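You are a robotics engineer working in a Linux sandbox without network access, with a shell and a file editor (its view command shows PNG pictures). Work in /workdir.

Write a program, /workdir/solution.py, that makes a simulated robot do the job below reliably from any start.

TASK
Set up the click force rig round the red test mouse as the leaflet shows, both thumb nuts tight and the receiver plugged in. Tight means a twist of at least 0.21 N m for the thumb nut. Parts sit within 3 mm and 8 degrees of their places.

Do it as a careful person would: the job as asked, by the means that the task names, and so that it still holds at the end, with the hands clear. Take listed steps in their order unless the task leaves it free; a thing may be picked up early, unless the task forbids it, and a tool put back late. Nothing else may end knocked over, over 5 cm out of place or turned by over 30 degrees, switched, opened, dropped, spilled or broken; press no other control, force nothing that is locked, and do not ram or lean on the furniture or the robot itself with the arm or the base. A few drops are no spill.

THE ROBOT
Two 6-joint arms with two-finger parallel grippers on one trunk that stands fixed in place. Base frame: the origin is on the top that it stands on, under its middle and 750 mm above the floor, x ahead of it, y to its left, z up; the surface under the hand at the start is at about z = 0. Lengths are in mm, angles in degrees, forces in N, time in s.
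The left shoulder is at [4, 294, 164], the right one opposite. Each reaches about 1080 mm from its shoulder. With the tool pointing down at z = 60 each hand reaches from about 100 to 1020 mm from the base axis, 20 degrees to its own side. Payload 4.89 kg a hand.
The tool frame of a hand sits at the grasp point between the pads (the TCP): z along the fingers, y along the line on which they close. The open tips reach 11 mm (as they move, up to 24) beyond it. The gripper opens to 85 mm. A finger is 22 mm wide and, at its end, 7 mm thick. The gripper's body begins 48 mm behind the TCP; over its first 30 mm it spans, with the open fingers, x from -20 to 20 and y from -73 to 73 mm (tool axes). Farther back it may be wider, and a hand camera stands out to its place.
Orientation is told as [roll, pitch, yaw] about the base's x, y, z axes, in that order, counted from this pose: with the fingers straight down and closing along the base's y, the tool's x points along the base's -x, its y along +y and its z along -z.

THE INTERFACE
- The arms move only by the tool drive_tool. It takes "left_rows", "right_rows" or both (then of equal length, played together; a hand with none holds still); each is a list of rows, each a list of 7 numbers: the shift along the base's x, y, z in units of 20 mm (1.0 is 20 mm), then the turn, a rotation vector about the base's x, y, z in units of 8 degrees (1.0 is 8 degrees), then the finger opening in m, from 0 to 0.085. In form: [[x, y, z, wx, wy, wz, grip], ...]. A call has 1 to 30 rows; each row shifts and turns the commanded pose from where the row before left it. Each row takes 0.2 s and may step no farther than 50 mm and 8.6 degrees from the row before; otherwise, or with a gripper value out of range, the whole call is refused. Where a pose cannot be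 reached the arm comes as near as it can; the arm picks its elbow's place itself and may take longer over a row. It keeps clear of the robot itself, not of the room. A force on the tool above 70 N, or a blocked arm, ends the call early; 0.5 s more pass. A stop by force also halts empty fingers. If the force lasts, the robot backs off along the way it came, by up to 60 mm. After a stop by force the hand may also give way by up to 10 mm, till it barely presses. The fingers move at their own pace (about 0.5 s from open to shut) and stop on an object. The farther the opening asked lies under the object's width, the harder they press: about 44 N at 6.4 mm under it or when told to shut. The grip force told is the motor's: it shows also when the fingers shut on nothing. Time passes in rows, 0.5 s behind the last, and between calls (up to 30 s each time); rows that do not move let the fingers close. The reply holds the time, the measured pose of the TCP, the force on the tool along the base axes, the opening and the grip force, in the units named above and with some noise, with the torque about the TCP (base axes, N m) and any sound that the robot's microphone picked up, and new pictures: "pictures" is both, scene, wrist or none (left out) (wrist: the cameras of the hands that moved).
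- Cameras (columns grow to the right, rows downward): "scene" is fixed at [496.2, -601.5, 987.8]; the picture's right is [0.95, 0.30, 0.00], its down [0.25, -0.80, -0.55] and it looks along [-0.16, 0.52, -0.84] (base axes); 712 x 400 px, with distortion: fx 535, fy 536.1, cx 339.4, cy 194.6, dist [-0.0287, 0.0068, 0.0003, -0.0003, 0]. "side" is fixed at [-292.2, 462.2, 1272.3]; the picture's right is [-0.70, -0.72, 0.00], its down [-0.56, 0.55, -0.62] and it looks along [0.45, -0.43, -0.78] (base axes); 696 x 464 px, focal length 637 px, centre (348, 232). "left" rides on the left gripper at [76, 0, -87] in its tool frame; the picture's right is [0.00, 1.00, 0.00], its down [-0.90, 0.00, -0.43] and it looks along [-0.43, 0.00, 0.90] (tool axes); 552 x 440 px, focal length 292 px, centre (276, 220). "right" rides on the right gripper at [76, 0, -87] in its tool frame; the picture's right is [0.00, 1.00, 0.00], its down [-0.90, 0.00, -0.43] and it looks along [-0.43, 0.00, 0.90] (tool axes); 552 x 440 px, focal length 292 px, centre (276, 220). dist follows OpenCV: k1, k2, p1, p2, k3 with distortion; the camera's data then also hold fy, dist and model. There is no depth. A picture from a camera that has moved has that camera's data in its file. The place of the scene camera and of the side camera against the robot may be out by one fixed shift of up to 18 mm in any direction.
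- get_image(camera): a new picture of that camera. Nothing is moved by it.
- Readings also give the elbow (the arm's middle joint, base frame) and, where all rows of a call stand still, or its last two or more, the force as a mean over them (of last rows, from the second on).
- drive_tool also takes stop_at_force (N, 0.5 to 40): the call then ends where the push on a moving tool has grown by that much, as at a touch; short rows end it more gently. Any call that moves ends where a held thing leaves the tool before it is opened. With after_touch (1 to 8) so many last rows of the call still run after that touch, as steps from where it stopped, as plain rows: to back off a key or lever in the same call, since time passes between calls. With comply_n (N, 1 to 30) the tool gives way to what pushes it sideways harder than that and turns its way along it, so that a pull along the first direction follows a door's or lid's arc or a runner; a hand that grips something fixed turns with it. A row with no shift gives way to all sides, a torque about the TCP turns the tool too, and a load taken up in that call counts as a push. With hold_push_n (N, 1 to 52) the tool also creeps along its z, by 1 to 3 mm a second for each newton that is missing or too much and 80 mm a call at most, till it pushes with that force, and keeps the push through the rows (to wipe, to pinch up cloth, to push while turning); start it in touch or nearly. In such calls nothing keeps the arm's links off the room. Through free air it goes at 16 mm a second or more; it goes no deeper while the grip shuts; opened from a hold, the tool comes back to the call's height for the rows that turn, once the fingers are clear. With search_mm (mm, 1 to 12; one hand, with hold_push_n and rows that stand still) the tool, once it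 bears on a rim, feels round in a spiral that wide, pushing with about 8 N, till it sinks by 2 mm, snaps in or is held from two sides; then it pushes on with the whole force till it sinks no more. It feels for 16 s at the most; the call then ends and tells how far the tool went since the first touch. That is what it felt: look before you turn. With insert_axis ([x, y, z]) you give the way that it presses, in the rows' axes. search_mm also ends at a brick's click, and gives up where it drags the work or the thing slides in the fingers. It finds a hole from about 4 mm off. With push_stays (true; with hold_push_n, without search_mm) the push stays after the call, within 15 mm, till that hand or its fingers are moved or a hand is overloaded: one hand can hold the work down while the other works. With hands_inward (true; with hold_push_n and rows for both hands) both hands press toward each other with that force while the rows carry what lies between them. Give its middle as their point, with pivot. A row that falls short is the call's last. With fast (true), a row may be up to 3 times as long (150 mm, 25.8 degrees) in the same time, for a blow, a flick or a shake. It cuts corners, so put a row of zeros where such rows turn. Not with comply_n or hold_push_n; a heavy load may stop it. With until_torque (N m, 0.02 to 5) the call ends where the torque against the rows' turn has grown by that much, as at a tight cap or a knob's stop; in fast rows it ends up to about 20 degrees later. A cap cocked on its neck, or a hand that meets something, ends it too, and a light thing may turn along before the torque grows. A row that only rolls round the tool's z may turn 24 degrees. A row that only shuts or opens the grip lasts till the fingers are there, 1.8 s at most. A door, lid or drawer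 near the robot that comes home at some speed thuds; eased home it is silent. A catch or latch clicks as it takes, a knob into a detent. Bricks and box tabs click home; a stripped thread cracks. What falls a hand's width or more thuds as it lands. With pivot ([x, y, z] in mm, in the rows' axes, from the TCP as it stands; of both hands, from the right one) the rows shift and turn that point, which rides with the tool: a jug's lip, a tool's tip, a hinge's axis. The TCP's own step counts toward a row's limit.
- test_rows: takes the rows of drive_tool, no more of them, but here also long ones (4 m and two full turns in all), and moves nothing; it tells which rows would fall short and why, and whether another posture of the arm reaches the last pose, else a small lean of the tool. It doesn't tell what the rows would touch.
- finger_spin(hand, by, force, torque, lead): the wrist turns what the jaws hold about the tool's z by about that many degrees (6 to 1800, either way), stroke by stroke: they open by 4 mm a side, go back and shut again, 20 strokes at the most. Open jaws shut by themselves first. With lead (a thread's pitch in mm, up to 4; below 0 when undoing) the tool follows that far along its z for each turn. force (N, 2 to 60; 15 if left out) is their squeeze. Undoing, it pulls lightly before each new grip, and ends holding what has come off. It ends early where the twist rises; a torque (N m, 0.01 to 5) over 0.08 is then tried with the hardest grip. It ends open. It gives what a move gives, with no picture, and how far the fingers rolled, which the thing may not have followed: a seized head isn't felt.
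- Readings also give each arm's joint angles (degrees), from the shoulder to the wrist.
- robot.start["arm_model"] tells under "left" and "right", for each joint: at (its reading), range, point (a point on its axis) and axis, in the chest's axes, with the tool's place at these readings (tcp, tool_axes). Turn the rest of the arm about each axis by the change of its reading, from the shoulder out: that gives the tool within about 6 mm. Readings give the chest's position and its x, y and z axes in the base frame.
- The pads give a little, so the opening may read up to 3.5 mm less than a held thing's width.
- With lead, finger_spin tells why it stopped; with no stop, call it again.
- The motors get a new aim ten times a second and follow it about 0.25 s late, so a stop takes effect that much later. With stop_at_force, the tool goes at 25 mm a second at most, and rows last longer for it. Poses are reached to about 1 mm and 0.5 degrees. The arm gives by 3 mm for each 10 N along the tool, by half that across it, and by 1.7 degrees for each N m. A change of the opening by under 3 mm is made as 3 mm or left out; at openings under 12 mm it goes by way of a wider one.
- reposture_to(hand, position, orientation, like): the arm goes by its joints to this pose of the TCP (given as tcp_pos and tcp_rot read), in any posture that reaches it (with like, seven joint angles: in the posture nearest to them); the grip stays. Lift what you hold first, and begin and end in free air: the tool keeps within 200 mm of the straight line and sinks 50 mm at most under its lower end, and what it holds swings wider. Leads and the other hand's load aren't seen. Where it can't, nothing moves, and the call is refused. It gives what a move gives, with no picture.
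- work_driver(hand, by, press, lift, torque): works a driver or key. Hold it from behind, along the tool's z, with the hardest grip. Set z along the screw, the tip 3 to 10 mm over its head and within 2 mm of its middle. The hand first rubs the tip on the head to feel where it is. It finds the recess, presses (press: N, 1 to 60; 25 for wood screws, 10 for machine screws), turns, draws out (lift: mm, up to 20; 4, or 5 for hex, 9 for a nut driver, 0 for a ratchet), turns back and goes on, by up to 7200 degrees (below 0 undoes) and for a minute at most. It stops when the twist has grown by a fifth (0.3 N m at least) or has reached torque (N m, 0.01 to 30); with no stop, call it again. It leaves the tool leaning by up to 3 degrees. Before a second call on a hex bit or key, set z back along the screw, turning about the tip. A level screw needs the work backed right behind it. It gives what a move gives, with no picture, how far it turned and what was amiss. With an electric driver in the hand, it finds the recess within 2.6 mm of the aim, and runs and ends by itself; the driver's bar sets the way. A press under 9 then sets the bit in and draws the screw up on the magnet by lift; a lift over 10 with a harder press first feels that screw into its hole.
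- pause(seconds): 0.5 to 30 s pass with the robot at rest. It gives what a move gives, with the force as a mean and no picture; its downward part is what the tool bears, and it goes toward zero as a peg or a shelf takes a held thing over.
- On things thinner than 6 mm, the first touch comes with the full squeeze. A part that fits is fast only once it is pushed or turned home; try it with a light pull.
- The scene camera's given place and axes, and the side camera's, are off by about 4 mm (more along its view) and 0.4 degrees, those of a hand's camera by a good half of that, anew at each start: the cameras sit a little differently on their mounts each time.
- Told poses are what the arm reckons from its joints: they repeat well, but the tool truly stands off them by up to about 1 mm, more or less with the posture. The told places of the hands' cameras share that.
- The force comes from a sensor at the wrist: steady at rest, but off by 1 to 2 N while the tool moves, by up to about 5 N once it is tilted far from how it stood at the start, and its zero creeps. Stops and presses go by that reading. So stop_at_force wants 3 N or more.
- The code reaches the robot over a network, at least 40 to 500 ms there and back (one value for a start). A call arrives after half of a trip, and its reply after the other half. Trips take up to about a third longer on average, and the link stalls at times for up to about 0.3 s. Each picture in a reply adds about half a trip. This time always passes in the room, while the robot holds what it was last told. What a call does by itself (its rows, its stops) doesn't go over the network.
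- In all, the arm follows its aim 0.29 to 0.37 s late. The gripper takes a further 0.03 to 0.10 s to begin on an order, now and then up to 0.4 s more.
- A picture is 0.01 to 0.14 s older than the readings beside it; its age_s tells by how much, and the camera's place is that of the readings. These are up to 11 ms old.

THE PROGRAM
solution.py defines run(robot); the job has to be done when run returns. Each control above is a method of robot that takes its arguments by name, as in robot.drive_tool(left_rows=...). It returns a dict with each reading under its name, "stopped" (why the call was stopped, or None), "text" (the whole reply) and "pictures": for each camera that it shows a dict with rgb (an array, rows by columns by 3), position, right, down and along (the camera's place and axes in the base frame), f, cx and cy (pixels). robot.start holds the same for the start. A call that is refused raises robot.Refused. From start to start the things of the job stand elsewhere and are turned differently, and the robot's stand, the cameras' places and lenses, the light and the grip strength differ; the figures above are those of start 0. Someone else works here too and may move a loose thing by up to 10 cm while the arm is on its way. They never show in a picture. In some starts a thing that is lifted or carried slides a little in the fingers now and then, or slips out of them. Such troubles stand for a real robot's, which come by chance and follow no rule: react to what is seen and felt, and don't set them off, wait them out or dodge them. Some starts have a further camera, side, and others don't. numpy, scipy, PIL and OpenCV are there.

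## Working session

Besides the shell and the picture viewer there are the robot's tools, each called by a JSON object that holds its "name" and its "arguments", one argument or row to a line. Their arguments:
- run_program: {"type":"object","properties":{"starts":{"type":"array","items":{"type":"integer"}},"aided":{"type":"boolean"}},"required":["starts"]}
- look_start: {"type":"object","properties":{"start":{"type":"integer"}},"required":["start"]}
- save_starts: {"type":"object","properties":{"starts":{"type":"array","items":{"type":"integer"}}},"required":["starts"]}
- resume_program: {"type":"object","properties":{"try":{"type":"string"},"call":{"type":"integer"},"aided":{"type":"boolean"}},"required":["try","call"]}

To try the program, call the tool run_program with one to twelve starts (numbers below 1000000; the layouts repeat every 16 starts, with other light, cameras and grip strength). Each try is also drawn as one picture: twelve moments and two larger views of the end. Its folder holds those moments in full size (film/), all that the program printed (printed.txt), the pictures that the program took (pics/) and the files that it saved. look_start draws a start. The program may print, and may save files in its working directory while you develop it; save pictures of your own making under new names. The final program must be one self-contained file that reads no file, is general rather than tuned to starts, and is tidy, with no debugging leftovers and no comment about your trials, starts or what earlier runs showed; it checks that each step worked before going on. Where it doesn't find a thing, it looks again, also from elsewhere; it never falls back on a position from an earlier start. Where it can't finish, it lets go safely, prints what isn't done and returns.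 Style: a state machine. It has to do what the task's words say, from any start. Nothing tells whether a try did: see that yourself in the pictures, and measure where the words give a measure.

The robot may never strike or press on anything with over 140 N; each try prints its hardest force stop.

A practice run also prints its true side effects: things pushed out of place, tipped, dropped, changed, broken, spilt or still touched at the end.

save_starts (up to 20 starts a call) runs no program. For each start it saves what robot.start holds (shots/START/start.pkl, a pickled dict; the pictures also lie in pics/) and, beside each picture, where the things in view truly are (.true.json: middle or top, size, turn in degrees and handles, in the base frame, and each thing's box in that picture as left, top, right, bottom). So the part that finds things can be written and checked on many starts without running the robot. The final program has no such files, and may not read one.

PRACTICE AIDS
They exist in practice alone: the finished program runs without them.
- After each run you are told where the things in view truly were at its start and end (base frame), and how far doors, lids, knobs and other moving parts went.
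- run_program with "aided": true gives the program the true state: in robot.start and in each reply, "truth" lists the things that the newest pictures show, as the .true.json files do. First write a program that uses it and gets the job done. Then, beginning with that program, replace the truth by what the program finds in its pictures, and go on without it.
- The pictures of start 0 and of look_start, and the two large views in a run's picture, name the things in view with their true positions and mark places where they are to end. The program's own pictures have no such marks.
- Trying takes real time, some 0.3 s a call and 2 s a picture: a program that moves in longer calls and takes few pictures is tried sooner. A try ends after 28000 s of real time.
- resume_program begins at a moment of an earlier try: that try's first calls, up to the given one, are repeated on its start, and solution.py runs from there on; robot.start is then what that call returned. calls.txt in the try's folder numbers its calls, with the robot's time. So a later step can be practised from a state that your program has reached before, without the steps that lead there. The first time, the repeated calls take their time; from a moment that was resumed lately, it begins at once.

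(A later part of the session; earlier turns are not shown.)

View /workdir/o.png

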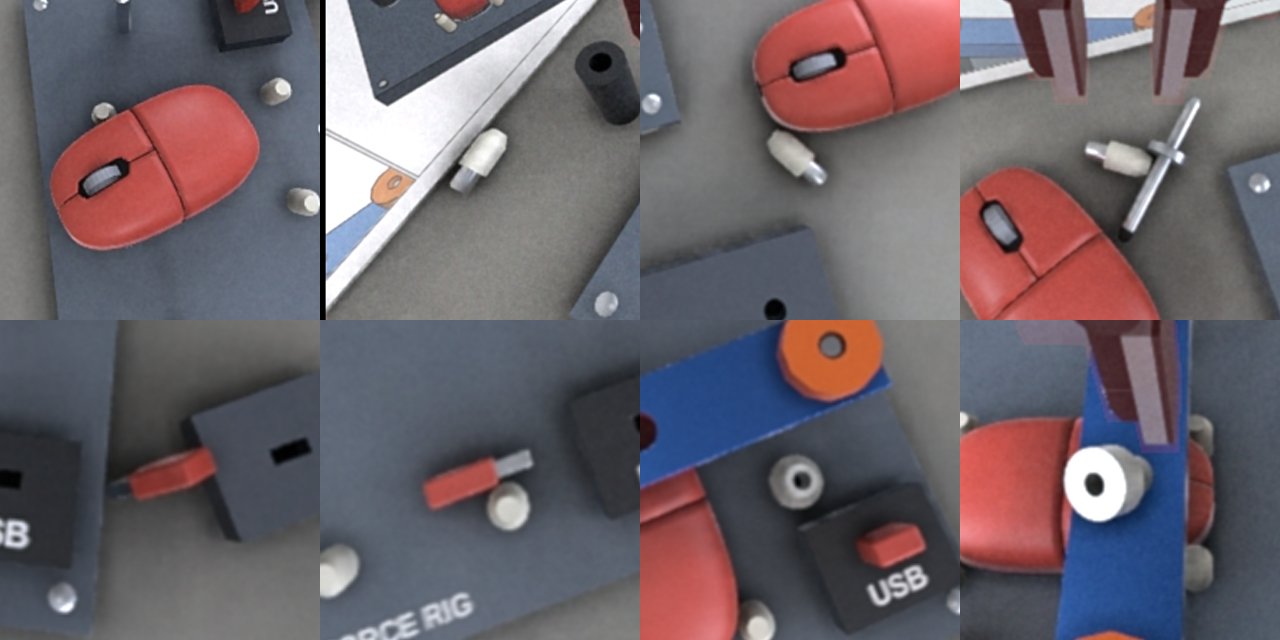

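```bash
cd /workdir; ls; wc -l src/*; cat build.sh; ls runs | tail -15
```

```text
__pycache__
a.txt
b.txt
build.sh
d1.py
dev.py
e1.py
ed.py
g1.py
k2.npy
m1.py
m2.py
m3.py
m4.py
m5.py
m6.py
m7.py
m8.py
m9.py
meas.py
mk.py
mont.py
nb.sh
nt.sh
o.png
p1.py
p2.py
p3.py
pics
q1.py
q2.py
q3.py
runs
scenes
shots
slid.py
solution.py
src
src_b18
src_b20
src_b25
src_old
start0
t1.py
t2.py
top.py
tp.sh
v
w1.py
w10.py
w11.py
w12.py
w2.py
w3.py
w4.py
w5.py
w6.py
w7.py
w8.py
w9.py
x1.py
x10.py
x11.py
x2.py
x3.py
x4.py
x5.py
x6.py
x7.py
x8.py
x9.py
xlib.py
xm.py
xq.py
xrec.py
   108 src/10_geometry.py
    99 src/20_body.py
   222 src/30_shapes.py
   265 src/40_vision.py
    84 src/45_finding.py
   265 src/47_scene.py
   266 src/50_hand.py
   278 src/60_planning.py
   173 src/65_crew.py
   533 src/70_job.py
  2293 total
cd /workdir; cat src/*.py xrec.py > solution.py; [ -n "$1" ] && echo "RESUME=('$1',$2)" >> solution.py; [ -n "$3" ] && cat $3 >> solution.py; python -m py_compile solution.py
025_start26
025_start28
025_start29
026_start32
026_start33
026_start34
026_start35
026_start36
026_start37
026_start39
026_start40
026_start42
026_start43
026_start44
026_start46
```

```bash
cd /workdir; cat src/10_geometry.py src/20_body.py src/30_shapes.py
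```

```text
"""Sets up the click force rig round the red test mouse, in the order of its leaflet.

Lengths are in mm, angles in degrees, forces in N. A pose is a 4 x 4 matrix in the base frame.
"""
import copy
import functools
import itertools
from dataclasses import dataclass, field, replace

import cv2
import numpy as np
from scipy.ndimage import value_indices
from scipy.optimize import least_squares
from scipy.sparse.csgraph import dijkstra
from scipy.spatial import ConvexHull, cKDTree
from scipy.spatial.transform import Rotation

# ---------------------------------------------------------------------------- geometry

X, Y, Z = np.eye(3)


class Trouble(Exception):
    """A step did not work out as planned."""


def shift(*vector):
    pose = np.eye(4)
    pose[:3, 3] = np.ravel(vector)
    return pose


def turn(axis, degrees=1.0):
    """The rotation about the axis by its length times the degrees."""
    pose = np.eye(4)
    pose[:3, :3] = cv2.Rodrigues(np.radians(degrees) * np.asarray(axis, float))[0]
    return pose


def apply(pose, points):
    return np.asarray(points, float) @ pose[:3, :3].T + pose[:3, 3]


def inverse(pose):
    return np.linalg.inv(pose)


def unit(vectors):
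    return vectors / (np.linalg.norm(vectors, axis=-1, keepdims=True) + 1e-12)


def heading(vector):
    return float(np.degrees(np.arctan2(vector[1], vector[0])))


def wrapped(degrees, period=360.0):
    return (degrees + period / 2) % period - period / 2


def rotation_between(start, end):
    """The rotation vector, in degrees and base axes, that turns one pose into the other."""
    return Rotation.from_matrix(end[:3, :3] @ start[:3, :3].T).as_rotvec(degrees=True)


def mean_pose(poses):
    mean = np.mean(poses, axis=0)
    mean[:3, :3] = Rotation.from_matrix(np.array(poses)[:, :3, :3]).mean().as_matrix()
    return mean


def distance(first, second):
    return float(np.linalg.norm(first[:3, 3] - second[:3, 3]))


def raised(pose, height):
    return shift(0, 0, height) @ pose


def backed_off(tools, far):
    """Poses of the tool, moved as nearly straight up as they can without the fingers moving sideways."""
    closing, moved = tools[..., :3, 1], tools.copy()
    moved[..., :3, 3] += far * unit(Z - closing * closing[..., 2:])
    return moved


def upright(point, yaw=0.0):
    return shift(point) @ turn(Z, yaw)


def tool_pose(point, yaw=0.0, lean=0.0):
    """The tool pointing down; a positive lean raises its camera's side."""
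    return upright(point, yaw) @ turn(Y, 180.0 + lean)


def box_corners(low, high):
    return np.array(list(itertools.product(*zip(low, high))), float)


def circle(radius, z=0.0, centre=(0.0, 0.0), count=32):
    angles = np.arange(count) * 2 * np.pi / count
    return np.c_[centre[0] + radius * np.cos(angles), centre[1] + radius * np.sin(angles), np.full(count, z)]


def rectangle(half_x, half_y, z, centre=(0.0, 0.0)):
    return np.array([[centre[0] + a * half_x, centre[1] + b * half_y, z]
                     for a, b in ((1, 1), (-1, 1), (-1, -1), (1, -1))], float)


# ---------------------------------------------------------------------------- the robot's body

CAMERA_MOUNT = shift(75.7, 0, -87.3) @ turn(Y, -25.55) @ turn(Z, 90)
WIDE_OPEN = 85.0
FOOT_RADIUS = 85.0  # of the flange that an arm stands on


def tip_reach(gap):
    """How far the finger tips, which swing on links, reach beyond the TCP."""
    return float(np.sqrt(57.15 ** 2 - (gap / 2 - 5.6) ** 2)) - 32.75


def hand_boxes(gap):
    """The hand as boxes in the tool frame; the first two are the pads."""
    tip, half = tip_reach(gap), gap / 2
    finger = [(11, half, half + 7.5, tip - 38, tip),
              (8, half, half + 14, tip - 38, tip - 8),
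              (13.5, half, half + 22, tip - 56, tip - 38),
              (13.5, half, max(half + 31, 44), -58, tip - 45),
              (20, min(half, 22), half + 16, -60, tip - 58),
              (14, 0, max(half + 31, 66), -98, -56)]
    boxes = []
    for half_x, inner, outer, back, front in finger:
        boxes += [[(-half_x, inner, back), (half_x, outer, front)], [(-half_x, -outer, back), (half_x, -inner, front)]]
    boxes += [[(-32, -42, -85), (32, 42, -56)], [(-40, -42, -150), (40, 42, -80)],
              [(-64, -17, -118), (-30, 17, -64)], [(30, -17, -128), (104, 17, -80)]]
    return np.array(boxes, float)


def beads(start, end, radius, count):
    """Balls (x, y, z, radius) in a row, for a batch of poses."""
    share = np.linspace(0, 1, count)[:, None]
    centres = start[..., None, :] * (1 - share) + end[..., None, :] * share
    return np.concatenate([centres, np.full(centres.shape[:-1] + (1,), float(radius))], axis=-1)


def ball_gap(first, second):
    """The least gap between two sets of balls, for each pose of the batch."""
    a, b = first[..., :3], np.swapaxes(second[..., :3], -1, -2)
    apart = np.sqrt(np.abs((a * a).sum(-1, keepdims=True) + (b * b).sum(-2, keepdims=True) - 2 * a @ b))
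    return (apart - first[..., :, None, 3] - second[..., None, :, 3]).min(axis=(-1, -2))


MAST_POLE = beads(np.array([-15.0, 0.0, 110.0]), np.array([-140.0, 0.0, 760.0]), 24, 22)


class Linkage:
    """An arm's kinematics in its working posture, elbow up and wrist ahead."""
    UPPER, FORE, SIDESTEP, WRIST, TOOL = 425.0, 392.0, 134.0, 100.0, 242.0

    def __init__(self, model, chest):
        self.foot = np.add(chest, model["point"][0])
        self.sense = float(np.sign(model["axis"][0][2]))
        self.limits = np.delete(np.array(model["range"]), 2, axis=0)

    def easy_yaw(self, point):
        """The yaw of a tool pointing down at this point that leaves the last joint in the middle of its range."""
        flat = (point - self.foot)[:2]
        return heading(flat) - self.sense * np.degrees(np.arcsin(min(self.SIDESTEP / np.linalg.norm(flat), 1.0)))

    def solve(self, poses, gap):
        """Joint angles and the balls that fill each limb, for a batch of tool poses."""
        tcp, across, closing, along = (poses[:, :3, k] for k in (3, 0, 1, 2))
        knuckle = tcp - self.TOOL * along
        flat = knuckle - self.foot
        radius = np.maximum(np.hypot(flat[:, 0], flat[:, 1]), self.SIDESTEP)
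        swing = np.arctan2(flat[:, 1], flat[:, 0]) - self.sense * np.arcsin(self.SIDESTEP / radius)
        ahead = np.c_[np.cos(swing), np.sin(swing), 0 * swing]
        aside = self.sense * np.cross(Z, ahead)
        wrist_axis = self.sense * unit(np.cross(along, aside))
        wrist = knuckle - self.WRIST * wrist_axis
        out, up = ((wrist - self.foot) * ahead).sum(1), wrist[:, 2] - self.foot[2]
        cosine = (out ** 2 + up ** 2 - self.UPPER ** 2 - self.FORE ** 2) / (2 * self.UPPER * self.FORE)
        bend = np.arccos(np.clip(cosine, -1, 1))
        lift = np.arctan2(out, up) - np.arctan2(self.FORE * np.sin(bend), self.UPPER + self.FORE * np.cos(bend))
        nod = lift + bend + np.arctan2(wrist_axis[:, 2], (wrist_axis * ahead).sum(1))
        cant = np.arccos(np.clip((along * aside).sum(1), -1, 1))
        roll = self.sense * np.arctan2((wrist_axis * closing).sum(1), -(wrist_axis * across).sum(1))
        joints = np.degrees(np.c_[self.sense * swing, lift, bend, nod, cant, roll])

        foot = self.foot + 0 * tcp
        elbow = foot + self.UPPER * (np.sin(lift)[:, None] * ahead + np.cos(lift)[:, None] * Z)
        spread = (gap / 2 + 8) * closing
        limbs = {
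            "shoulder": [beads(foot - 130 * Z, foot + 20 * Z, 62, 5), beads(foot + 40 * aside, foot + 158 * aside, 60, 4)],
            "upper": [beads(foot + 138 * aside, elbow + 138 * aside, 50, 11),
                      beads(elbow + 27 * aside, elbow + 147 * aside, 56, 3)],
            "fore": [beads(elbow + 7 * aside, wrist - 127 * aside, 40, 11)],
            "wrist": [beads(wrist - 147 * aside, wrist, 40, 5), beads(wrist - 10 * wrist_axis, knuckle, 40, 4),
                      beads(knuckle - 20 * along, knuckle + 80 * along, 40, 4)],
            "hand": [beads(tcp - 140 * along, tcp - 90 * along, 42, 3),
                     beads(tcp - 105 * along + 84 * across, tcp - 90 * along - 46 * across, 26, 2),
                     beads(tcp - 72 * along - 46 * closing, tcp - 72 * along + 46 * closing, 26, 2),
                     beads(tcp - 32 * along + spread + 8 * closing, tcp + 10 * along + spread, 15, 3),
                     beads(tcp - 32 * along - spread - 8 * closing, tcp + 10 * along - spread, 15, 3)],
        }
        return joints, {name: np.concatenate(rows, axis=1) for name, rows in limbs.items()}


# ---------------------------------------------------------------------------- shapes of the things

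# For each paint, the direction in RGB in which it stands out from what lies round it.
CONTRAST = {
    "white": (0.33, 0.33, 0.33), "steel": (0.33, 0.33, 0.33), "cream": (1.5, 1.5, -2.0), "black": (-0.33, -0.33, -0.33),
    "slate": (-0.9, -0.3, 0.4), "hole": (-0.33, -0.33, -0.33), "red": (0.6, -0.4, -0.2),
    "orange": (0.5, 0.0, -0.5), "brass": (0.4, 0.2, -0.6), "blue": (-0.6, 0.0, 0.5), "wheel": (-0.6, 0.4, 0.2),
}


class Piece:
    """A convex solid in one paint; one with no paint only hides and obstructs."""

    def __init__(self, paint, points):
        hull = ConvexHull(points)
        self.paint, self.points = paint, np.asarray(points, float)[hull.vertices]
        self.planes = np.unique(hull.equations.round(4), axis=0)
        self.centre = (self.points.min(0) + self.points.max(0)) / 2
        self.radius = np.linalg.norm(self.points - self.centre, axis=1).max()

    def entry(self, eye, points):
        """Where each ray from the eye enters the solid: 1 at its point, infinite for a miss."""
        rays, entry = points - eye, np.full(len(points), np.inf)
        to_centre = self.centre - eye
        near = to_centre @ to_centre - (unit(rays) @ to_centre) ** 2 < self.radius ** 2
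        if near.any():
            slope = rays[near] @ self.planes[:, :3].T
            share = -(self.planes[:, :3] @ eye + self.planes[:, 3]) / np.where(slope == 0, 1e-9, slope)
            enter, leave = np.where(slope < 0, share, 0).max(1), np.where(slope >= 0, share, np.inf).min(1)
            entry[near] = np.where(enter < leave, enter, np.inf)
        return entry

    def skin(self):
        """Points that cover the surface."""
        low, high = self.points.min(0), self.points.max(0)
        pitch = np.clip(self.radius / 12, 1.5, 6.0)
        ticks = [np.linspace(a, b, int((b - a) / pitch) + 2) for a, b in zip(low, high)]
        grid = np.stack(np.meshgrid(*ticks), axis=-1).reshape(-1, 3)
        heights = grid @ self.planes[:, :3].T + self.planes[:, 3]
        height, face = heights.max(1), heights.argmax(1)
        shell = (height < 0.01) & (height > -0.9 * pitch)
        return np.vstack([self.points[::3], (grid - height[:, None] * self.planes[face, :3])[shell]])


class Shape:
    """Convex pieces, and flat marks on them: each a paint, an outline and the way that it faces."""

    def __init__(self, pieces, marks=()):
        self.pieces, self.marks = pieces, marks
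        self.points = np.vstack([piece.points for piece in pieces])
        self.skin = np.vstack([piece.skin() for piece in pieces])
        self.centre = (self.points.min(0) + self.points.max(0)) / 2
        self.radius = np.linalg.norm(self.points - self.centre, axis=1).max()
        self.height = self.points[:, 2].max()
        self.boxes = np.array([[piece.points.min(0), piece.points.max(0)] for piece in pieces])


def lathed(paint, profile, centre=(0.0, 0.0)):
    return Piece(paint, np.vstack([circle(radius, z, centre) for z, radius in profile]))


def block(paint, half_x, half_y, bottom, top, centre=(0.0, 0.0)):
    return Piece(paint, np.vstack([rectangle(half_x, half_y, z, centre) for z in (bottom, top)]))


def hole(radius, z, centre=(0.0, 0.0)):
    return "hole", circle(radius, z, centre), Z


def bore(radius, top, centre=(0.0, 0.0)):
    return [hole(radius, top, centre), ("hole", circle(radius, 0.0, centre), -Z)]


def mouse_layers(layers):
    """Rounded outlines, each given by its height, rear, front and half width."""
    along, across = circle(1.0, count=48)[:, :2].T
    along, across = np.sign(along) * np.abs(along) ** 0.68, np.sign(across) * np.abs(across) ** 0.68
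    across *= 1 - 0.024 * along
    return np.vstack([np.c_[(front + rear + along * (front - rear)) / 2, across * half, np.full(48, z)]
                      for z, rear, front, half in layers])


# The rig's frame lies on the table under the middle of the plate, x toward the posts.
PLATE_TOP, POST_TOP, SOCKET_TOP, BUSH_TOP = 14.0, 79.0, 32.0, 75.0
PIN_HOLES = [(41.45, 26.42), (41.45, -26.42), (-47.8, 27.87), (-47.8, -27.87)]
POSTS = [(25.0, 78.0), (25.0, -78.0)]
GUIDES = [(25.0, 14.5), (25.0, -14.5)]
SOCKET = (-38.0, -78.0)
LETTERING = [rectangle(7, 45, PLATE_TOP, (-71, 25)), rectangle(7, 14, SOCKET_TOP, (-54, -78))]
BENCH_DEPTH = 205.0  # how far the bench is free behind the leaflet's lower edge
STATION_REACH = 560.0  # farther to the sides stand the leaflets of other stations
LEAFLET_SLANT = 60.3
BUTTON_TOP = 40.0  # of the mouse, under a guide
DOWNHILL = 56.0  # the heading in which the left button slopes down there
COLLAR_TOP = 44.3  # over a plunger's tip
HOLDER_FLOOR = 9.0
RACK_TOP = 20.0
RACK_HOLES = [(x, y) for x in (24.0, -22.0) for y in (60.0, 20.0, -20.0, -60.0)]

SHAPES = {
    "plate": Shape([block("slate", 80, 110, 0, PLATE_TOP), block("black", 18, 23, PLATE_TOP, SOCKET_TOP, (-43, -78))]
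                   + [lathed(None, [(PLATE_TOP, 4), (66, 4)], at) for at in POSTS]
                   + [lathed("steel", [(66, 4), (76, 4), (POST_TOP, 3)], at) for at in POSTS]
                   + [lathed("white", [(PLATE_TOP, 4), (PLATE_TOP + 0.4, 4)], at) for at in rectangle(70, 100, 0)],
                   [hole(4.2, PLATE_TOP, at) for at in PIN_HOLES]
                   + [("hole", rectangle(2.5, 6.25, SOCKET_TOP, SOCKET), Z)]),
    "rack": Shape([block("black", 45, 85, 0, RACK_TOP)],
                  [hole(radius, RACK_TOP, at) for at, radius in zip(RACK_HOLES, (6.25, 6.25, 3.2, 3.2) + (4.3,) * 4)]),
    "holder": Shape([block("black", 20, 25, 0, 20)]),
    "leaflet": Shape([Piece("white", apply(shift(0, 0, 4) @ turn(Y, -LEAFLET_SLANT), box_corners((0, -210, -3), (302, 210, 0)))),
                      Piece(None, apply(shift(0, 0, 4) @ turn(Y, -LEAFLET_SLANT), box_corners((0, -209, -9), (60, 209, -1)))),
                      Piece(None, np.vstack([rectangle(85, 100, 0, (95, 0)), rectangle(1, 100, 200, (125, 0))]))]),
    "mast": Shape([lathed(None, [(0, 47), (85, 47)]), block(None, 84, 30, 85, 109, (-4, 0))]),
    "pin": Shape([lathed("steel", [(0, 2.8), (1.2, 3.9), (9, 3.9)]), lathed("cream", [(9, 6), (23, 6), (28.5, 3.4)])]),
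    "spacer": Shape([lathed("black", [(0, 10), (40, 10)])], bore(4.4, 40)),
    "nut": Shape([lathed("black", [(0, 8), (3.4, 8)]), lathed("orange", [(3.4, 14.7), (15, 14.7)])], bore(4.2, 15)),
    "bush": Shape([lathed("white", [(0, 6), (11, 6)]), lathed("white", [(11, 9.5), (20, 9.5)])], bore(3.3, 20)),
    "weight": Shape([lathed("brass", [(0, 10.8), (18, 10.8)])], bore(3.3, 18)),
    "plunger": Shape([lathed("black", [(0, 1), (1.5, 2.1), (5.5, 3)]), lathed("steel", [(5.5, 2.7), (40.2, 2.7)]),
                      lathed("steel", [(40.2, 8.9), (COLLAR_TOP, 8.9)]),
                      lathed("steel", [(COLLAR_TOP, 2.6), (66, 2.6), (69, 1.4)])]),
    "spigot": Shape([lathed("white", [(COLLAR_TOP - 0.2, 8.7), (COLLAR_TOP, 8.7)]),  # a plunger's top, seen from above
                     lathed("steel", [(COLLAR_TOP, 2.7), (66, 2.7)]), lathed("white", [(66.5, 2.5), (69, 1.4)])]),
    "bridge": Shape([block("blue", 95, 16, 0, 12)],
                    [rim for x, radius in ((78, 4.8), (-78, 4.8), (14.5, 6.25), (-14.5, 6.25))
                     for rim in bore(radius, 12, (x, 0))]),
    "receiver": Shape([block("steel", 2.25, 6, 0, 12),
                       Piece("red", np.vstack([block(None, 3.3, 7.3, 12, 33).points, block(None, 3.9, 7.9, 12.6, 32.4).points]))]),
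    "mouse": Shape([Piece(None, mouse_layers([(0, -48, 48, 26), (6, -49, 49, 27)])),
                    Piece("red", mouse_layers([(6, -50, 50, 27.7), (12, -50.3, 50.3, 28), (18, -49.5, 48.8, 28.3),
                                               (24, -44.3, 38, 25.3), (29, -34.3, 18.6, 17), (32, -20, 0, 6)]))],
                   [("wheel", apply(shift(27.5, 0, 27.3) @ turn(Y, 14), rectangle(11.5, 4.5, 0)), Z)]),
}


@dataclass(eq=False)
class Hold:
    """A place where the pads can take a part, in the part's frame."""
    width: float
    band: tuple  # the stretch of the part's axis that should lie between the pads
    flat: float = 0.0  # half the length of the faces that the pads meet; 0 where the part is round
    closing: tuple = (0, 1, 0)
    floors: tuple = ()  # each a direction, and how far along it from the part's end the pads have to stay
    penalty: float = 0.0  # holds that have one serve only to move the part to a better place
    aside: tuple = (0, 0)  # where the pads' middle is, off the part's axis
    bears: bool = True  # whether the part can be lifted by it, and not just dragged

    def fills(self, gap):
        return -4.5 < gap - self.width < 2

    @property
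    def face(self):
        return np.array([(self.aside[0] + x, self.aside[1], z)
                         for x in sorted({-self.flat, 0, self.flat}) for z in np.linspace(*self.band, 12)])


@dataclass
class Part:
    """What there is to know about a kind of part, apart from its shape."""
    count: int
    paint: str
    tilts: tuple  # at which it can rest on a level surface
    holds: list
    sunk: float  # the height on it that the pads have to stay above when it is seated
    symmetry: float = 0.0  # the turn about its axis that leaves it the same; 0 for any
    reversible: bool = False  # the same upside down


def by_the_ends(length):
    return Hold(length, (length / 2,) * 2, flat=1.5, closing=(0, 0, 1), penalty=3.0)


PARTS = {
    "mouse": Part(1, "red", (0,), [Hold(56, (8, 14), 10, way) for way in (Y, -Y)]
                  + [Hold(56, (17, 21), 10, way, penalty=3.0, bears=False) for way in (Y, -Y)], 4, symmetry=360),
    "bridge": Part(1, "blue", (0,), [Hold(32, (2, 12), 10, penalty=abs(x) / 30, aside=(x, 0), bears=abs(x) < 50)
                                     for x in (0, 40, -40, 80, -80)], 1, symmetry=180, reversible=True),
    "receiver": Part(1, "red", (0, 90), [Hold(15.5, (17, 33), 3.5, way) for way in (Y, -Y)] + [by_the_ends(33)], 12,
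                     symmetry=360),
    "nut": Part(2, "orange", (0, 180, 90), [Hold(29.5, (4, 15))], 2),
    "weight": Part(2, "brass", (0, 90), [Hold(22, (4, 18)), by_the_ends(18)], 0, reversible=True),
    "spacer": Part(2, "black", (0, 90), [Hold(20, (23, 40)), by_the_ends(40)], 0, reversible=True),
    "pin": Part(4, "white", (0, 90), [Hold(12, (11, 23)), by_the_ends(28.5)], 10),
    "bush": Part(2, "white", (0, 180, 90, 70), [Hold(19, (11, 20)), by_the_ends(20)], 11),
    "plunger": Part(2, "white", (80.7,), [Hold(6, (46, 66), floors=((Z, 46.0),)),
                                          Hold(6, (18, 38), floors=((-Z, 30.5),), penalty=1.0)]
                    + [Hold(4.1, (42.2, 42.2), 1.5, Z, ((X, 13.0),), 4.0, (6.5, y)) for y in (0, 5, -5)], COLLAR_TOP),
}


@dataclass(eq=False)
class Thing:
    kind: str
    pose: np.ndarray
    score: float = 1.0
    sharpness: float = 0.0
    failures: int = 0

    @property
    def shape(self):
        return SHAPES[self.kind]

    @property
    def centre(self):
        return apply(self.pose, self.shape.centre)

    @property
    def tilt(self):
        return float(np.degrees(np.arccos(np.clip(self.pose[2, 2], -1, 1))))

    @property
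    def resting_tilt(self):
        """The nearest tilt at which it would rest on a level surface."""
        return min(PARTS[self.kind].tilts, key=lambda tilt: abs(tilt - self.tilt))


def resting_pose(kind, attitude, yaw, spot):
    """The pose of a part that rests with its middle over the spot."""
    shape, pose = SHAPES[kind], turn(Z, yaw) @ attitude
    return shift(np.subtract(spot, (*apply(pose, shape.centre)[:2], apply(pose, shape.points)[:, 2].min()))) @ pose
```

```bash
cd /workdir; cat src/40_vision.py src/45_finding.py
```

```text
# ---------------------------------------------------------------------------- fitting shapes to pictures

@dataclass
class Camera:
    """What has been learnt about a hand's camera: how it sits off its told place, and its colour cast."""
    mount_error: np.ndarray = field(default_factory=lambda: np.zeros(6))
    offsets: list = field(default_factory=list)
    tints: list = field(default_factory=list)


class View:
    """A picture of a hand's camera, with the part of it that the robot leaves clear."""

    def __init__(self, picture, camera, tcp, gap, robot_balls=()):
        self.focal, self.middle = float(picture["f"]), np.array([picture["cx"], picture["cy"]]) - 0.5
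        image = cv2.GaussianBlur(picture["rgb"].astype(np.float32), (0, 0), 0.6) + 6
        if len(camera.tints) < 5:
            camera.tints.append(np.median((image / image.mean(axis=2, keepdims=True))[:260:4, ::4], axis=(0, 1)))
        self.image = image / np.median(camera.tints, axis=0)
        told = shift(picture["position"])
        told[:3, :3] = Rotation.from_matrix(np.array([picture[key] for key in ("right", "down", "along")]).T).as_matrix()
        camera.offsets.append((told @ inverse(CAMERA_MOUNT))[:3, 3] - tcp)
        self.tool = shift(-np.median(camera.offsets, axis=0)) @ told @ inverse(CAMERA_MOUNT)
        self.gap, self.robot_balls = gap, robot_balls
        self.place(camera.mount_error)
        self.mask_robot()

    def place(self, mount_error):
        """Sets the camera's pose, in the frame of the arm's own readings."""
        self.pose = self.tool @ CAMERA_MOUNT @ shift(mount_error[:3]) @ turn(mount_error[3:])
        self.eye = self.pose[:3, 3]

    def mask_robot(self):
        clear = np.ones(self.image.shape[:2], np.uint8)
        for low, high in hand_boxes(self.gap)[:-2]:
            self.fill(clear, apply(self.tool, box_corners(np.maximum(low, (-99, -99, -100)), high)), 0)
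        for *centre, radius in self.robot_balls:
            if self.depth(centre) > radius + 20:
                across = np.linalg.svd([centre - self.eye])[2][1:]
                self.fill(clear, centre + circle(1.15 * radius, count=12)[:, :2] @ across, 0)
        self.clear = cv2.erode(clear, np.ones((3, 3), np.uint8), borderValue=0)

    def moved_with_hand(self, other):
        """This picture as if taken from where the other was, which is right for what the hand holds."""
        view = copy.copy(self)
        view.tool, view.pose, view.eye = other.tool, other.pose, other.eye
        return view

    def depth(self, points):
        return (np.asarray(points) - self.eye) @ self.pose[:3, 2]

    def scale(self, point):
        """Pixels for each mm at the point."""
        return self.focal / max(self.depth(point), 20.0)

    def project(self, points):
        local = (np.asarray(points) - self.eye) @ self.pose[:3, :3]
        return local[..., :2] / np.maximum(local[..., 2:], 5.0) * self.focal + self.middle

    def on_level(self, pixels, z):
        """Where the pixels' rays meet a level plane."""
        flat = (np.asarray(pixels, float) - self.middle) / self.focal
        rays = flat @ self.pose[:3, :2].T + self.pose[:3, 2]
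        return self.eye + rays * (z - self.eye[2]) / np.minimum(rays[..., 2:], -1e-3)

    def shows(self, pixels):
        rows, columns = self.clear.shape
        at = np.clip(np.round(pixels), 0, (columns - 1, rows - 1)).astype(int)
        return self.clear[at[..., 1], at[..., 0]] > 0

    def overlooks(self, point, radius=0.0):
        """Whether the place lies in the picture, near and steeply enough under the camera to be made out."""
        ray, reach = np.subtract(point, self.eye), self.middle + radius * self.scale(point)
        return np.linalg.norm(ray) < min(520, -1.6 * ray[2]) and (np.abs(self.project(point) - self.middle) < reach).all()

    def covers(self, things, pixel):
        return hidden(self.eye, self.on_level([pixel], -50.0), things)[0]

    def fill(self, canvas, points, value):
        hull = cv2.convexHull(np.round(self.project(points)).astype(np.int32))
        cv2.fillConvexPoly(canvas, hull, value)

    def cover(self, solids, margin=0):
        """The pixels that these convex solids, each given by its points, take up."""
        canvas = np.zeros_like(self.clear)
        for points in solids:
            self.fill(canvas, points, 1)
        return (cv2.dilate(canvas, np.ones((2 * margin + 1,) * 2, np.uint8)) if margin else canvas).view(bool)

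    def silhouette(self, things, margin=0):
        return self.cover([apply(thing.pose, piece.points) for thing in things for piece in thing.shape.pieces], margin)

    def painted_share(self, thing, others=()):
        """How much of a part's visible surface shows its paint, as a share (up to 1) of what is to be expected."""
        rows, columns = np.nonzero(self.silhouette([thing]) & self.clear.view(bool))
        pixels = np.c_[columns, rows][::len(rows) // 300 + 1]
        if len(pixels) and others:
            rays, back = self.on_level(pixels, self.eye[2] - 1), inverse(thing.pose)
            depths = np.min([piece.entry(apply(back, self.eye), apply(back, rays)) for piece in thing.shape.pieces], axis=0)
            hit = np.isfinite(depths)
            pixels = pixels[hit][~hidden(self.eye, self.eye + (rays[hit] - self.eye) * depths[hit, None], others)]
        shown = self.paints[PARTS[thing.kind].paint][pixels[:, 1], pixels[:, 0]]
        return min(1.0, np.count_nonzero(shown) / (len(shown) + 1) / (0.12 if thing.kind == "pin" else 0.3))

    def sample(self, pixels):
        return cv2.remap(self.image, pixels.astype(np.float32), None, cv2.INTER_CUBIC, borderMode=cv2.BORDER_REPLICATE)

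    def paints(self):
        """For each paint, how strongly (0 to 4) each pixel shows it."""
        hue, saturation, _ = cv2.split(cv2.cvtColor(self.image.astype(np.float32) / 255, cv2.COLOR_RGB2HSV))
        light = np.log(self.image.mean(axis=2))
        window = np.ones((int(36 * self.focal / (self.eye[2] - 20)) | 1,) * 2, np.uint8)
        grey, vivid = saturation < 0.3, np.digitize(saturation, (0.38,))
        usual = cv2.medianBlur((light * 40).astype(np.uint8), min(2 * len(window) + 1, 201)) / 40
        bright = cv2.morphologyEx(light, cv2.MORPH_TOPHAT, window)
        maps = {"white": grey * (bright > 0.22) * (1 + np.digitize(np.minimum(bright, light - usual + 0.08), (0.22, 0.45, 0.8))),
                "black": grey * np.digitize(cv2.morphologyEx(light, cv2.MORPH_BLACKHAT, window), (0.3, 0.6, 1.0))}
        for paint, middle, spread in (("red", -3, 13), ("orange", 20, 10), ("brass", 45, 15), ("blue", 218, 20)):
            maps[paint] = (np.abs(wrapped(hue - middle)) < spread) * (saturation > 0.48 if paint == "blue" else vivid)
        return {paint: (strength * self.clear).astype(np.uint8) for paint, strength in maps.items()}


def in_line(eye, thing, other, margin):
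    """Whether the other thing may hide some of the thing from the eye."""
    sight, offset = thing.centre - eye, other.centre - eye
    share = np.clip(offset @ sight / (sight @ sight), 0, 1)
    return np.linalg.norm(offset - share * sight) < other.shape.radius + thing.shape.radius + margin


def hidden(eye, points, things):
    covered = np.zeros(len(points), bool)
    directions = unit(points - eye)
    for thing in things:
        to_centre = thing.centre - eye
        if (to_centre @ to_centre - (directions @ to_centre) ** 2 < thing.shape.radius ** 2).any():
            back = inverse(thing.pose)
            for piece in thing.shape.pieces:
                covered |= piece.entry(apply(back, eye), apply(back, points)) < 0.985
    return covered


def along_loop(points, pixels):
    """Points a few pixels apart on a closed outline, and its outward normals in the picture."""
    sides = np.roll(pixels, -1, axis=0) - pixels
    lengths = np.linalg.norm(sides, axis=1) + 1e-9
    ends = np.cumsum(lengths)
    count = int(np.clip(min(ends[-1] / 2, 70 + ends[-1] / 10), 8, 500))
    marks = (np.arange(count) + 0.5) * ends[-1] / count
    side = np.searchsorted(ends, marks)
    share = (1 - (ends[side] - marks) / lengths[side])[:, None]
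    normals = unit(sides[side, ::-1] * (1, -1))
    normals *= np.sign((normals * (pixels[side] - pixels.mean(0))).sum(1, keepdims=True))
    return points[side] * (1 - share) + points[(side + 1) % len(points)] * share, normals


class Outline:
    """The edges that a thing should show in a view, and the edges that the picture has near them."""
    PITCH = 0.5

    def __init__(self, thing, view, others=(), within=None):
        eye = apply(inverse(thing.pose), view.eye)
        loops = [(None, paint, rim) for paint, rim, facing in thing.shape.marks if unit(eye - rim[0]) @ facing > 0.3]
        for piece in thing.shape.pieces:
            if piece.paint:
                pixels = view.project(apply(thing.pose, piece.points)).astype(np.float32)
                loops.append((piece, piece.paint, piece.points[cv2.convexHull(pixels, returnPoints=False).ravel()]))
        points, normals, paints = [], [], []
        shaded = np.linalg.norm(thing.centre - view.tool[:3, 3]) < 45
        for owner, paint, loop in loops:
            spots, outward = along_loop(loop, view.project(apply(thing.pose, loop)))
            seen = np.ones(len(spots), bool)
            for piece in thing.shape.pieces:
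                if piece is not owner:
                    seen &= piece.entry(eye, spots) > (9.0 if piece.paint == paint else 0.995)
            points.append(spots[seen])
            normals.append(outward[seen])
            paints += ["steel" if shaded and paint in ("white", "cream") else paint] * int(seen.sum())
        points = apply(thing.pose, np.vstack(points))
        seen = view.shows(view.project(points))
        seen[seen] = ~hidden(view.eye, points[seen], others)
        if within is not None:
            seen &= np.linalg.norm(points - within[0], axis=1) < within[1]
        self.view, self.share = view, seen.mean()
        self.points, self.normals, self.paints = points[seen], np.vstack(normals)[seen], np.array(paints)[seen]
        self.pixels = view.project(self.points)

    def scan(self, span):
        """Offsets and strengths (0 to 1) of the picture's edges along each normal."""
        steps = np.arange(-int(span / self.PITCH) - 3, int(span / self.PITCH) + 4) * self.PITCH
        colours = self.view.sample(self.pixels[:, None] + steps[:, None] * self.normals[:, None])
        level = np.einsum("nsc,nc->ns", colours, np.array([CONTRAST[paint] for paint in self.paints]))
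        drop = level[:, :-4] - level[:, 4:]
        drop = np.where((self.paints == "steel")[:, None], np.maximum(drop, -0.7 * drop), drop)
        before, peak, after = drop[:, :-2], drop[:, 1:-1], drop[:, 2:]
        is_edge = (peak > before) & (peak >= after) & (peak > 0)
        offsets = steps[3:-3] + is_edge * self.PITCH * (before - after) / np.minimum(2 * (before + after - 2 * peak), -1e-6)
        contrast = peak / (colours[:, 3:-3].mean(axis=2) + 15)
        return offsets, is_edge * contrast ** 2 / (contrast ** 2 + 0.07 ** 2)

    def slopes(self, freedoms, pivot):
        """Pixels that each edge moves outward for a unit of each freedom."""
        moved = [self.points + free[:3] + np.cross(np.radians(free[3:]), self.points - pivot) for free in freedoms]
        return ((self.view.project(moved) - self.pixels) * self.normals).sum(axis=2).T


def sliding(*directions):
    return [np.r_[direction, 0, 0, 0] for direction in directions]


def turning(thing, *axes):
    """Turns of the size that move the thing's ends by 1 mm."""
    return [np.r_[0, 0, 0, np.degrees(axis / thing.shape.radius)] for axis in axes]


@dataclass
class Fit:
    pose: np.ndarray
    score: float = 0.0
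    share: float = 0.0
    edges: int = 0


def best_shift(slopes, strengths, reach, scale):
    """The step on a grid that lays the outline on the most edges, and that grid's pitch in pixels."""
    count = int(min(np.ceil(reach * scale), {1: 30, 2: 14, 3: 7}.get(slopes.shape[1], 2)))
    grid = np.array(list(itertools.product(np.linspace(-reach, reach, 2 * count + 1), repeat=slopes.shape[1])))
    pitch = max(reach * scale / count, 1.0)
    width = 0.8 * pitch / Outline.PITCH
    votes = np.minimum(cv2.GaussianBlur(strengths, (6 * int(width) + 7, 1), width) * width * 2.5, 1.0)
    columns = np.clip(np.round(grid @ slopes.T / Outline.PITCH).astype(int) + votes.shape[1] // 2, 0, votes.shape[1] - 1)
    tally = votes[np.arange(len(votes)), columns].mean(axis=1) - 0.02 * (grid ** 2).sum(axis=1) / reach ** 2
    return grid[tally.argmax()], pitch


def fit(thing, views, freedoms, reach, others=(), within=None, stiffness=0.3, riders=()):
    """Moves the thing and its riders along the freedoms, by up to the reach, till their outlines lie on the pictures' edges."""
    pose, freedoms = thing.pose, np.array(freedoms)
    in_front = {each: [other for other in others if other is not each and any(in_line(view.eye, each, other, reach) for view in views)]
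                for each in (thing, *riders)}
    for search in [reach, reach / 3, 0.0] if reach > 4 else [reach, 0.0]:
        trial = Thing(thing.kind, pose)
        outlines = [Outline(Thing(each.kind, pose @ inverse(thing.pose) @ each.pose), view, in_front[each], within)
                    for each in in_front for view in views]
        outlines = [outline for outline in outlines if len(outline.points) >= 6]
        if not outlines:
            return Fit(pose)
        scale = max(outline.view.scale(outline.points.mean(axis=0)) for outline in outlines)
        scans = [outline.scan(1.8 * search * scale + 4) for outline in outlines]
        offsets, strengths = (np.vstack(parts) for parts in zip(*scans))
        slopes = np.vstack([outline.slopes(freedoms, trial.centre) for outline in outlines])
        step, slack = best_shift(slopes, strengths, search, scale) if search else (np.zeros(len(freedoms)), 1.0)
        for tolerance in np.geomspace(1.2 * slack, 0.55 + 0.12 * scale, 6):
            pull = strengths * np.exp(-0.5 * ((offsets - (slopes @ step)[:, None]) / tolerance) ** 2)
            weights, wanted = pull.max(axis=1), offsets[np.arange(len(pull)), pull.argmax(axis=1)]
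            weighted = slopes.T * weights
            step = np.linalg.solve(weighted @ slopes + stiffness * np.eye(len(step)), weighted @ wanted)
        move = step @ freedoms
        pose = shift(trial.centre + move[:3]) @ turn(move[3:]) @ shift(-trial.centre) @ pose
    weights = (strengths * np.exp(-0.5 * ((offsets - (slopes @ step)[:, None]) / (0.45 + 0.27 * scale)) ** 2)).max(axis=1)
    telltale = np.isin(np.concatenate([outline.paints for outline in outlines]), ("hole", "wheel", "black"))
    score = 0.8 * weights.mean() + 0.2 * weights[telltale if telltale.sum() > 3 else slice(None)].mean()
    return Fit(pose, float(score), max(outline.share for outline in outlines), len(weights))


def calibrated_mount(plate, views):
    """How a hand's camera sits off its told place, from views of the plate at several rolls of the wrist."""
    found = []
    for view in views:
        pose = fit(plate, [view], sliding(X, Y, Z), 8).pose
        pose = fit(Thing("plate", pose), [view], sliding(X, Y, Z) + turning(plate, X, Y, Z), 0).pose
        outline = Outline(Thing("plate", pose), view)
        offsets, strengths = outline.scan(2)
        pull = strengths * np.exp(-offsets ** 2)
        edge = outline.pixels + outline.normals * offsets[np.arange(len(pull)), pull.argmax(axis=1), None]
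        weights = pull.max(axis=1) * np.where(outline.paints == "hole", 1.0, 0.3)
        found.append((view, apply(inverse(pose), outline.points), edge, outline.normals * weights[:, None]))

    def plate_pose(values):
        return shift(values[6], values[7], 0) @ plate.pose @ turn(values[8:11])

    def misfit(values):
        rows = [values[:3] / 20, values[3:6] / 0.8, values[8:10] / 0.3]
        for view, points, edge, normals in found:
            view.place(values[:6])
            rows.append(((view.project(apply(plate_pose(values), points)) - edge) * normals).sum(axis=1))
        return np.concatenate(rows)

    values = least_squares(misfit, np.zeros(11), loss="soft_l1", f_scale=0.3).x
    return values[:6], plate_pose(values), float(np.std(misfit(values)))


# ---------------------------------------------------------------------------- finding things

def dark_spots(view, z):
    """Where small dark spots would lie if they were holes at this level."""
    light = np.log(view.image.mean(axis=2))
    depth = cv2.morphologyEx(light, cv2.MORPH_BLACKHAT, np.ones((15, 15), np.uint8))
    _, _, stats, centres = cv2.connectedComponentsWithStats(((depth > 0.55) & (view.clear > 0)).astype(np.uint8))
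    spots = view.on_level(centres[1:], z)
    sizes = stats[1:, 2:4].max(axis=1) / np.array([view.scale(spot) for spot in spots])
    return spots[(sizes > 4) & (sizes < 18)]


def find_by_holes(kind, holes, level, views):
    """The thing whose pattern of holes shows best in the views, or None."""
    holes, best = np.c_[holes, np.full(len(holes), level)], None
    for view in views:
        spots, guesses = dark_spots(view, level), []
        for first, second in itertools.permutations(spots, 2):
            for a, b in itertools.combinations(holes, 2):
                if abs(np.linalg.norm(second - first) - np.linalg.norm(b - a)) < 2.5:
                    pose = upright(first, heading(second - first) - heading(b - a)) @ shift(-a)
                    matches = (np.linalg.norm(apply(pose, holes)[:, None] - spots, axis=2).min(axis=1) < 3.5).sum()
                    if matches >= max(3, len(holes) - 2) and all(np.abs(pose - other).max() > 1.5 for other in guesses):
                        guesses.append(pose)
        for pose in guesses:
            thing = Thing(kind, pose)
            found = fit(thing, [view], sliding(X, Y, Z) + turning(thing, Z), 2)
            score = found.score * min(1.0, found.share / 0.8)
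            if best is None or score > best.score:
                best = Thing(kind, upright(found.pose[:3, 3] * (1, 1, 0), heading(found.pose[:3, 0])), score)
    return best if best and best.score > 0.35 else None


def find_leaflet(views):
    """The leaflet, from a bright corner whose long side is its lower edge, or None."""
    guesses = []
    for view in views:
        light = view.image.min(axis=2)
        bright = ((light > 1.25 * np.median(light[view.clear > 0])) & (view.clear > 0)).astype(np.uint8)
        bright = cv2.morphologyEx(bright, cv2.MORPH_CLOSE, np.ones((7, 7), np.uint8))
        for contour in cv2.findContours(bright, cv2.RETR_EXTERNAL, cv2.CHAIN_APPROX_SIMPLE)[0]:
            corners = view.on_level(cv2.approxPolyDP(contour, 2.5, True)[:, 0], 3.0)
            for start, end in zip(corners, np.roll(corners, -1, axis=0)):
                yaw = wrapped(heading(end - start) + 90)
                if 60 < np.linalg.norm(end - start) < 440 and abs(yaw) < 45:
                    for pose in (upright(start * (1, 1, 0), yaw) @ shift(0, -210, 0),
                                 upright(end * (1, 1, 0), yaw) @ shift(0, 210, 0)):
                        thing = Thing("leaflet", pose)
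                        face = view.silhouette([thing]) & (view.clear > 0)
                        inks = sum(view.paints[paint][face].sum() for paint in ("red", "orange", "brass", "blue"))
                        if inks > 60 and bright[face].mean() > 0.4:
                            guesses.append(thing)
    fits = [fit(thing, views, sliding(X, Y) + turning(thing, Z), 6) for thing in guesses]
    best = max(fits, key=lambda found: found.score ** 2 * found.edges, default=None)
    return Thing("leaflet", best.pose, best.score) if best and best.score > 0.25 else None
```

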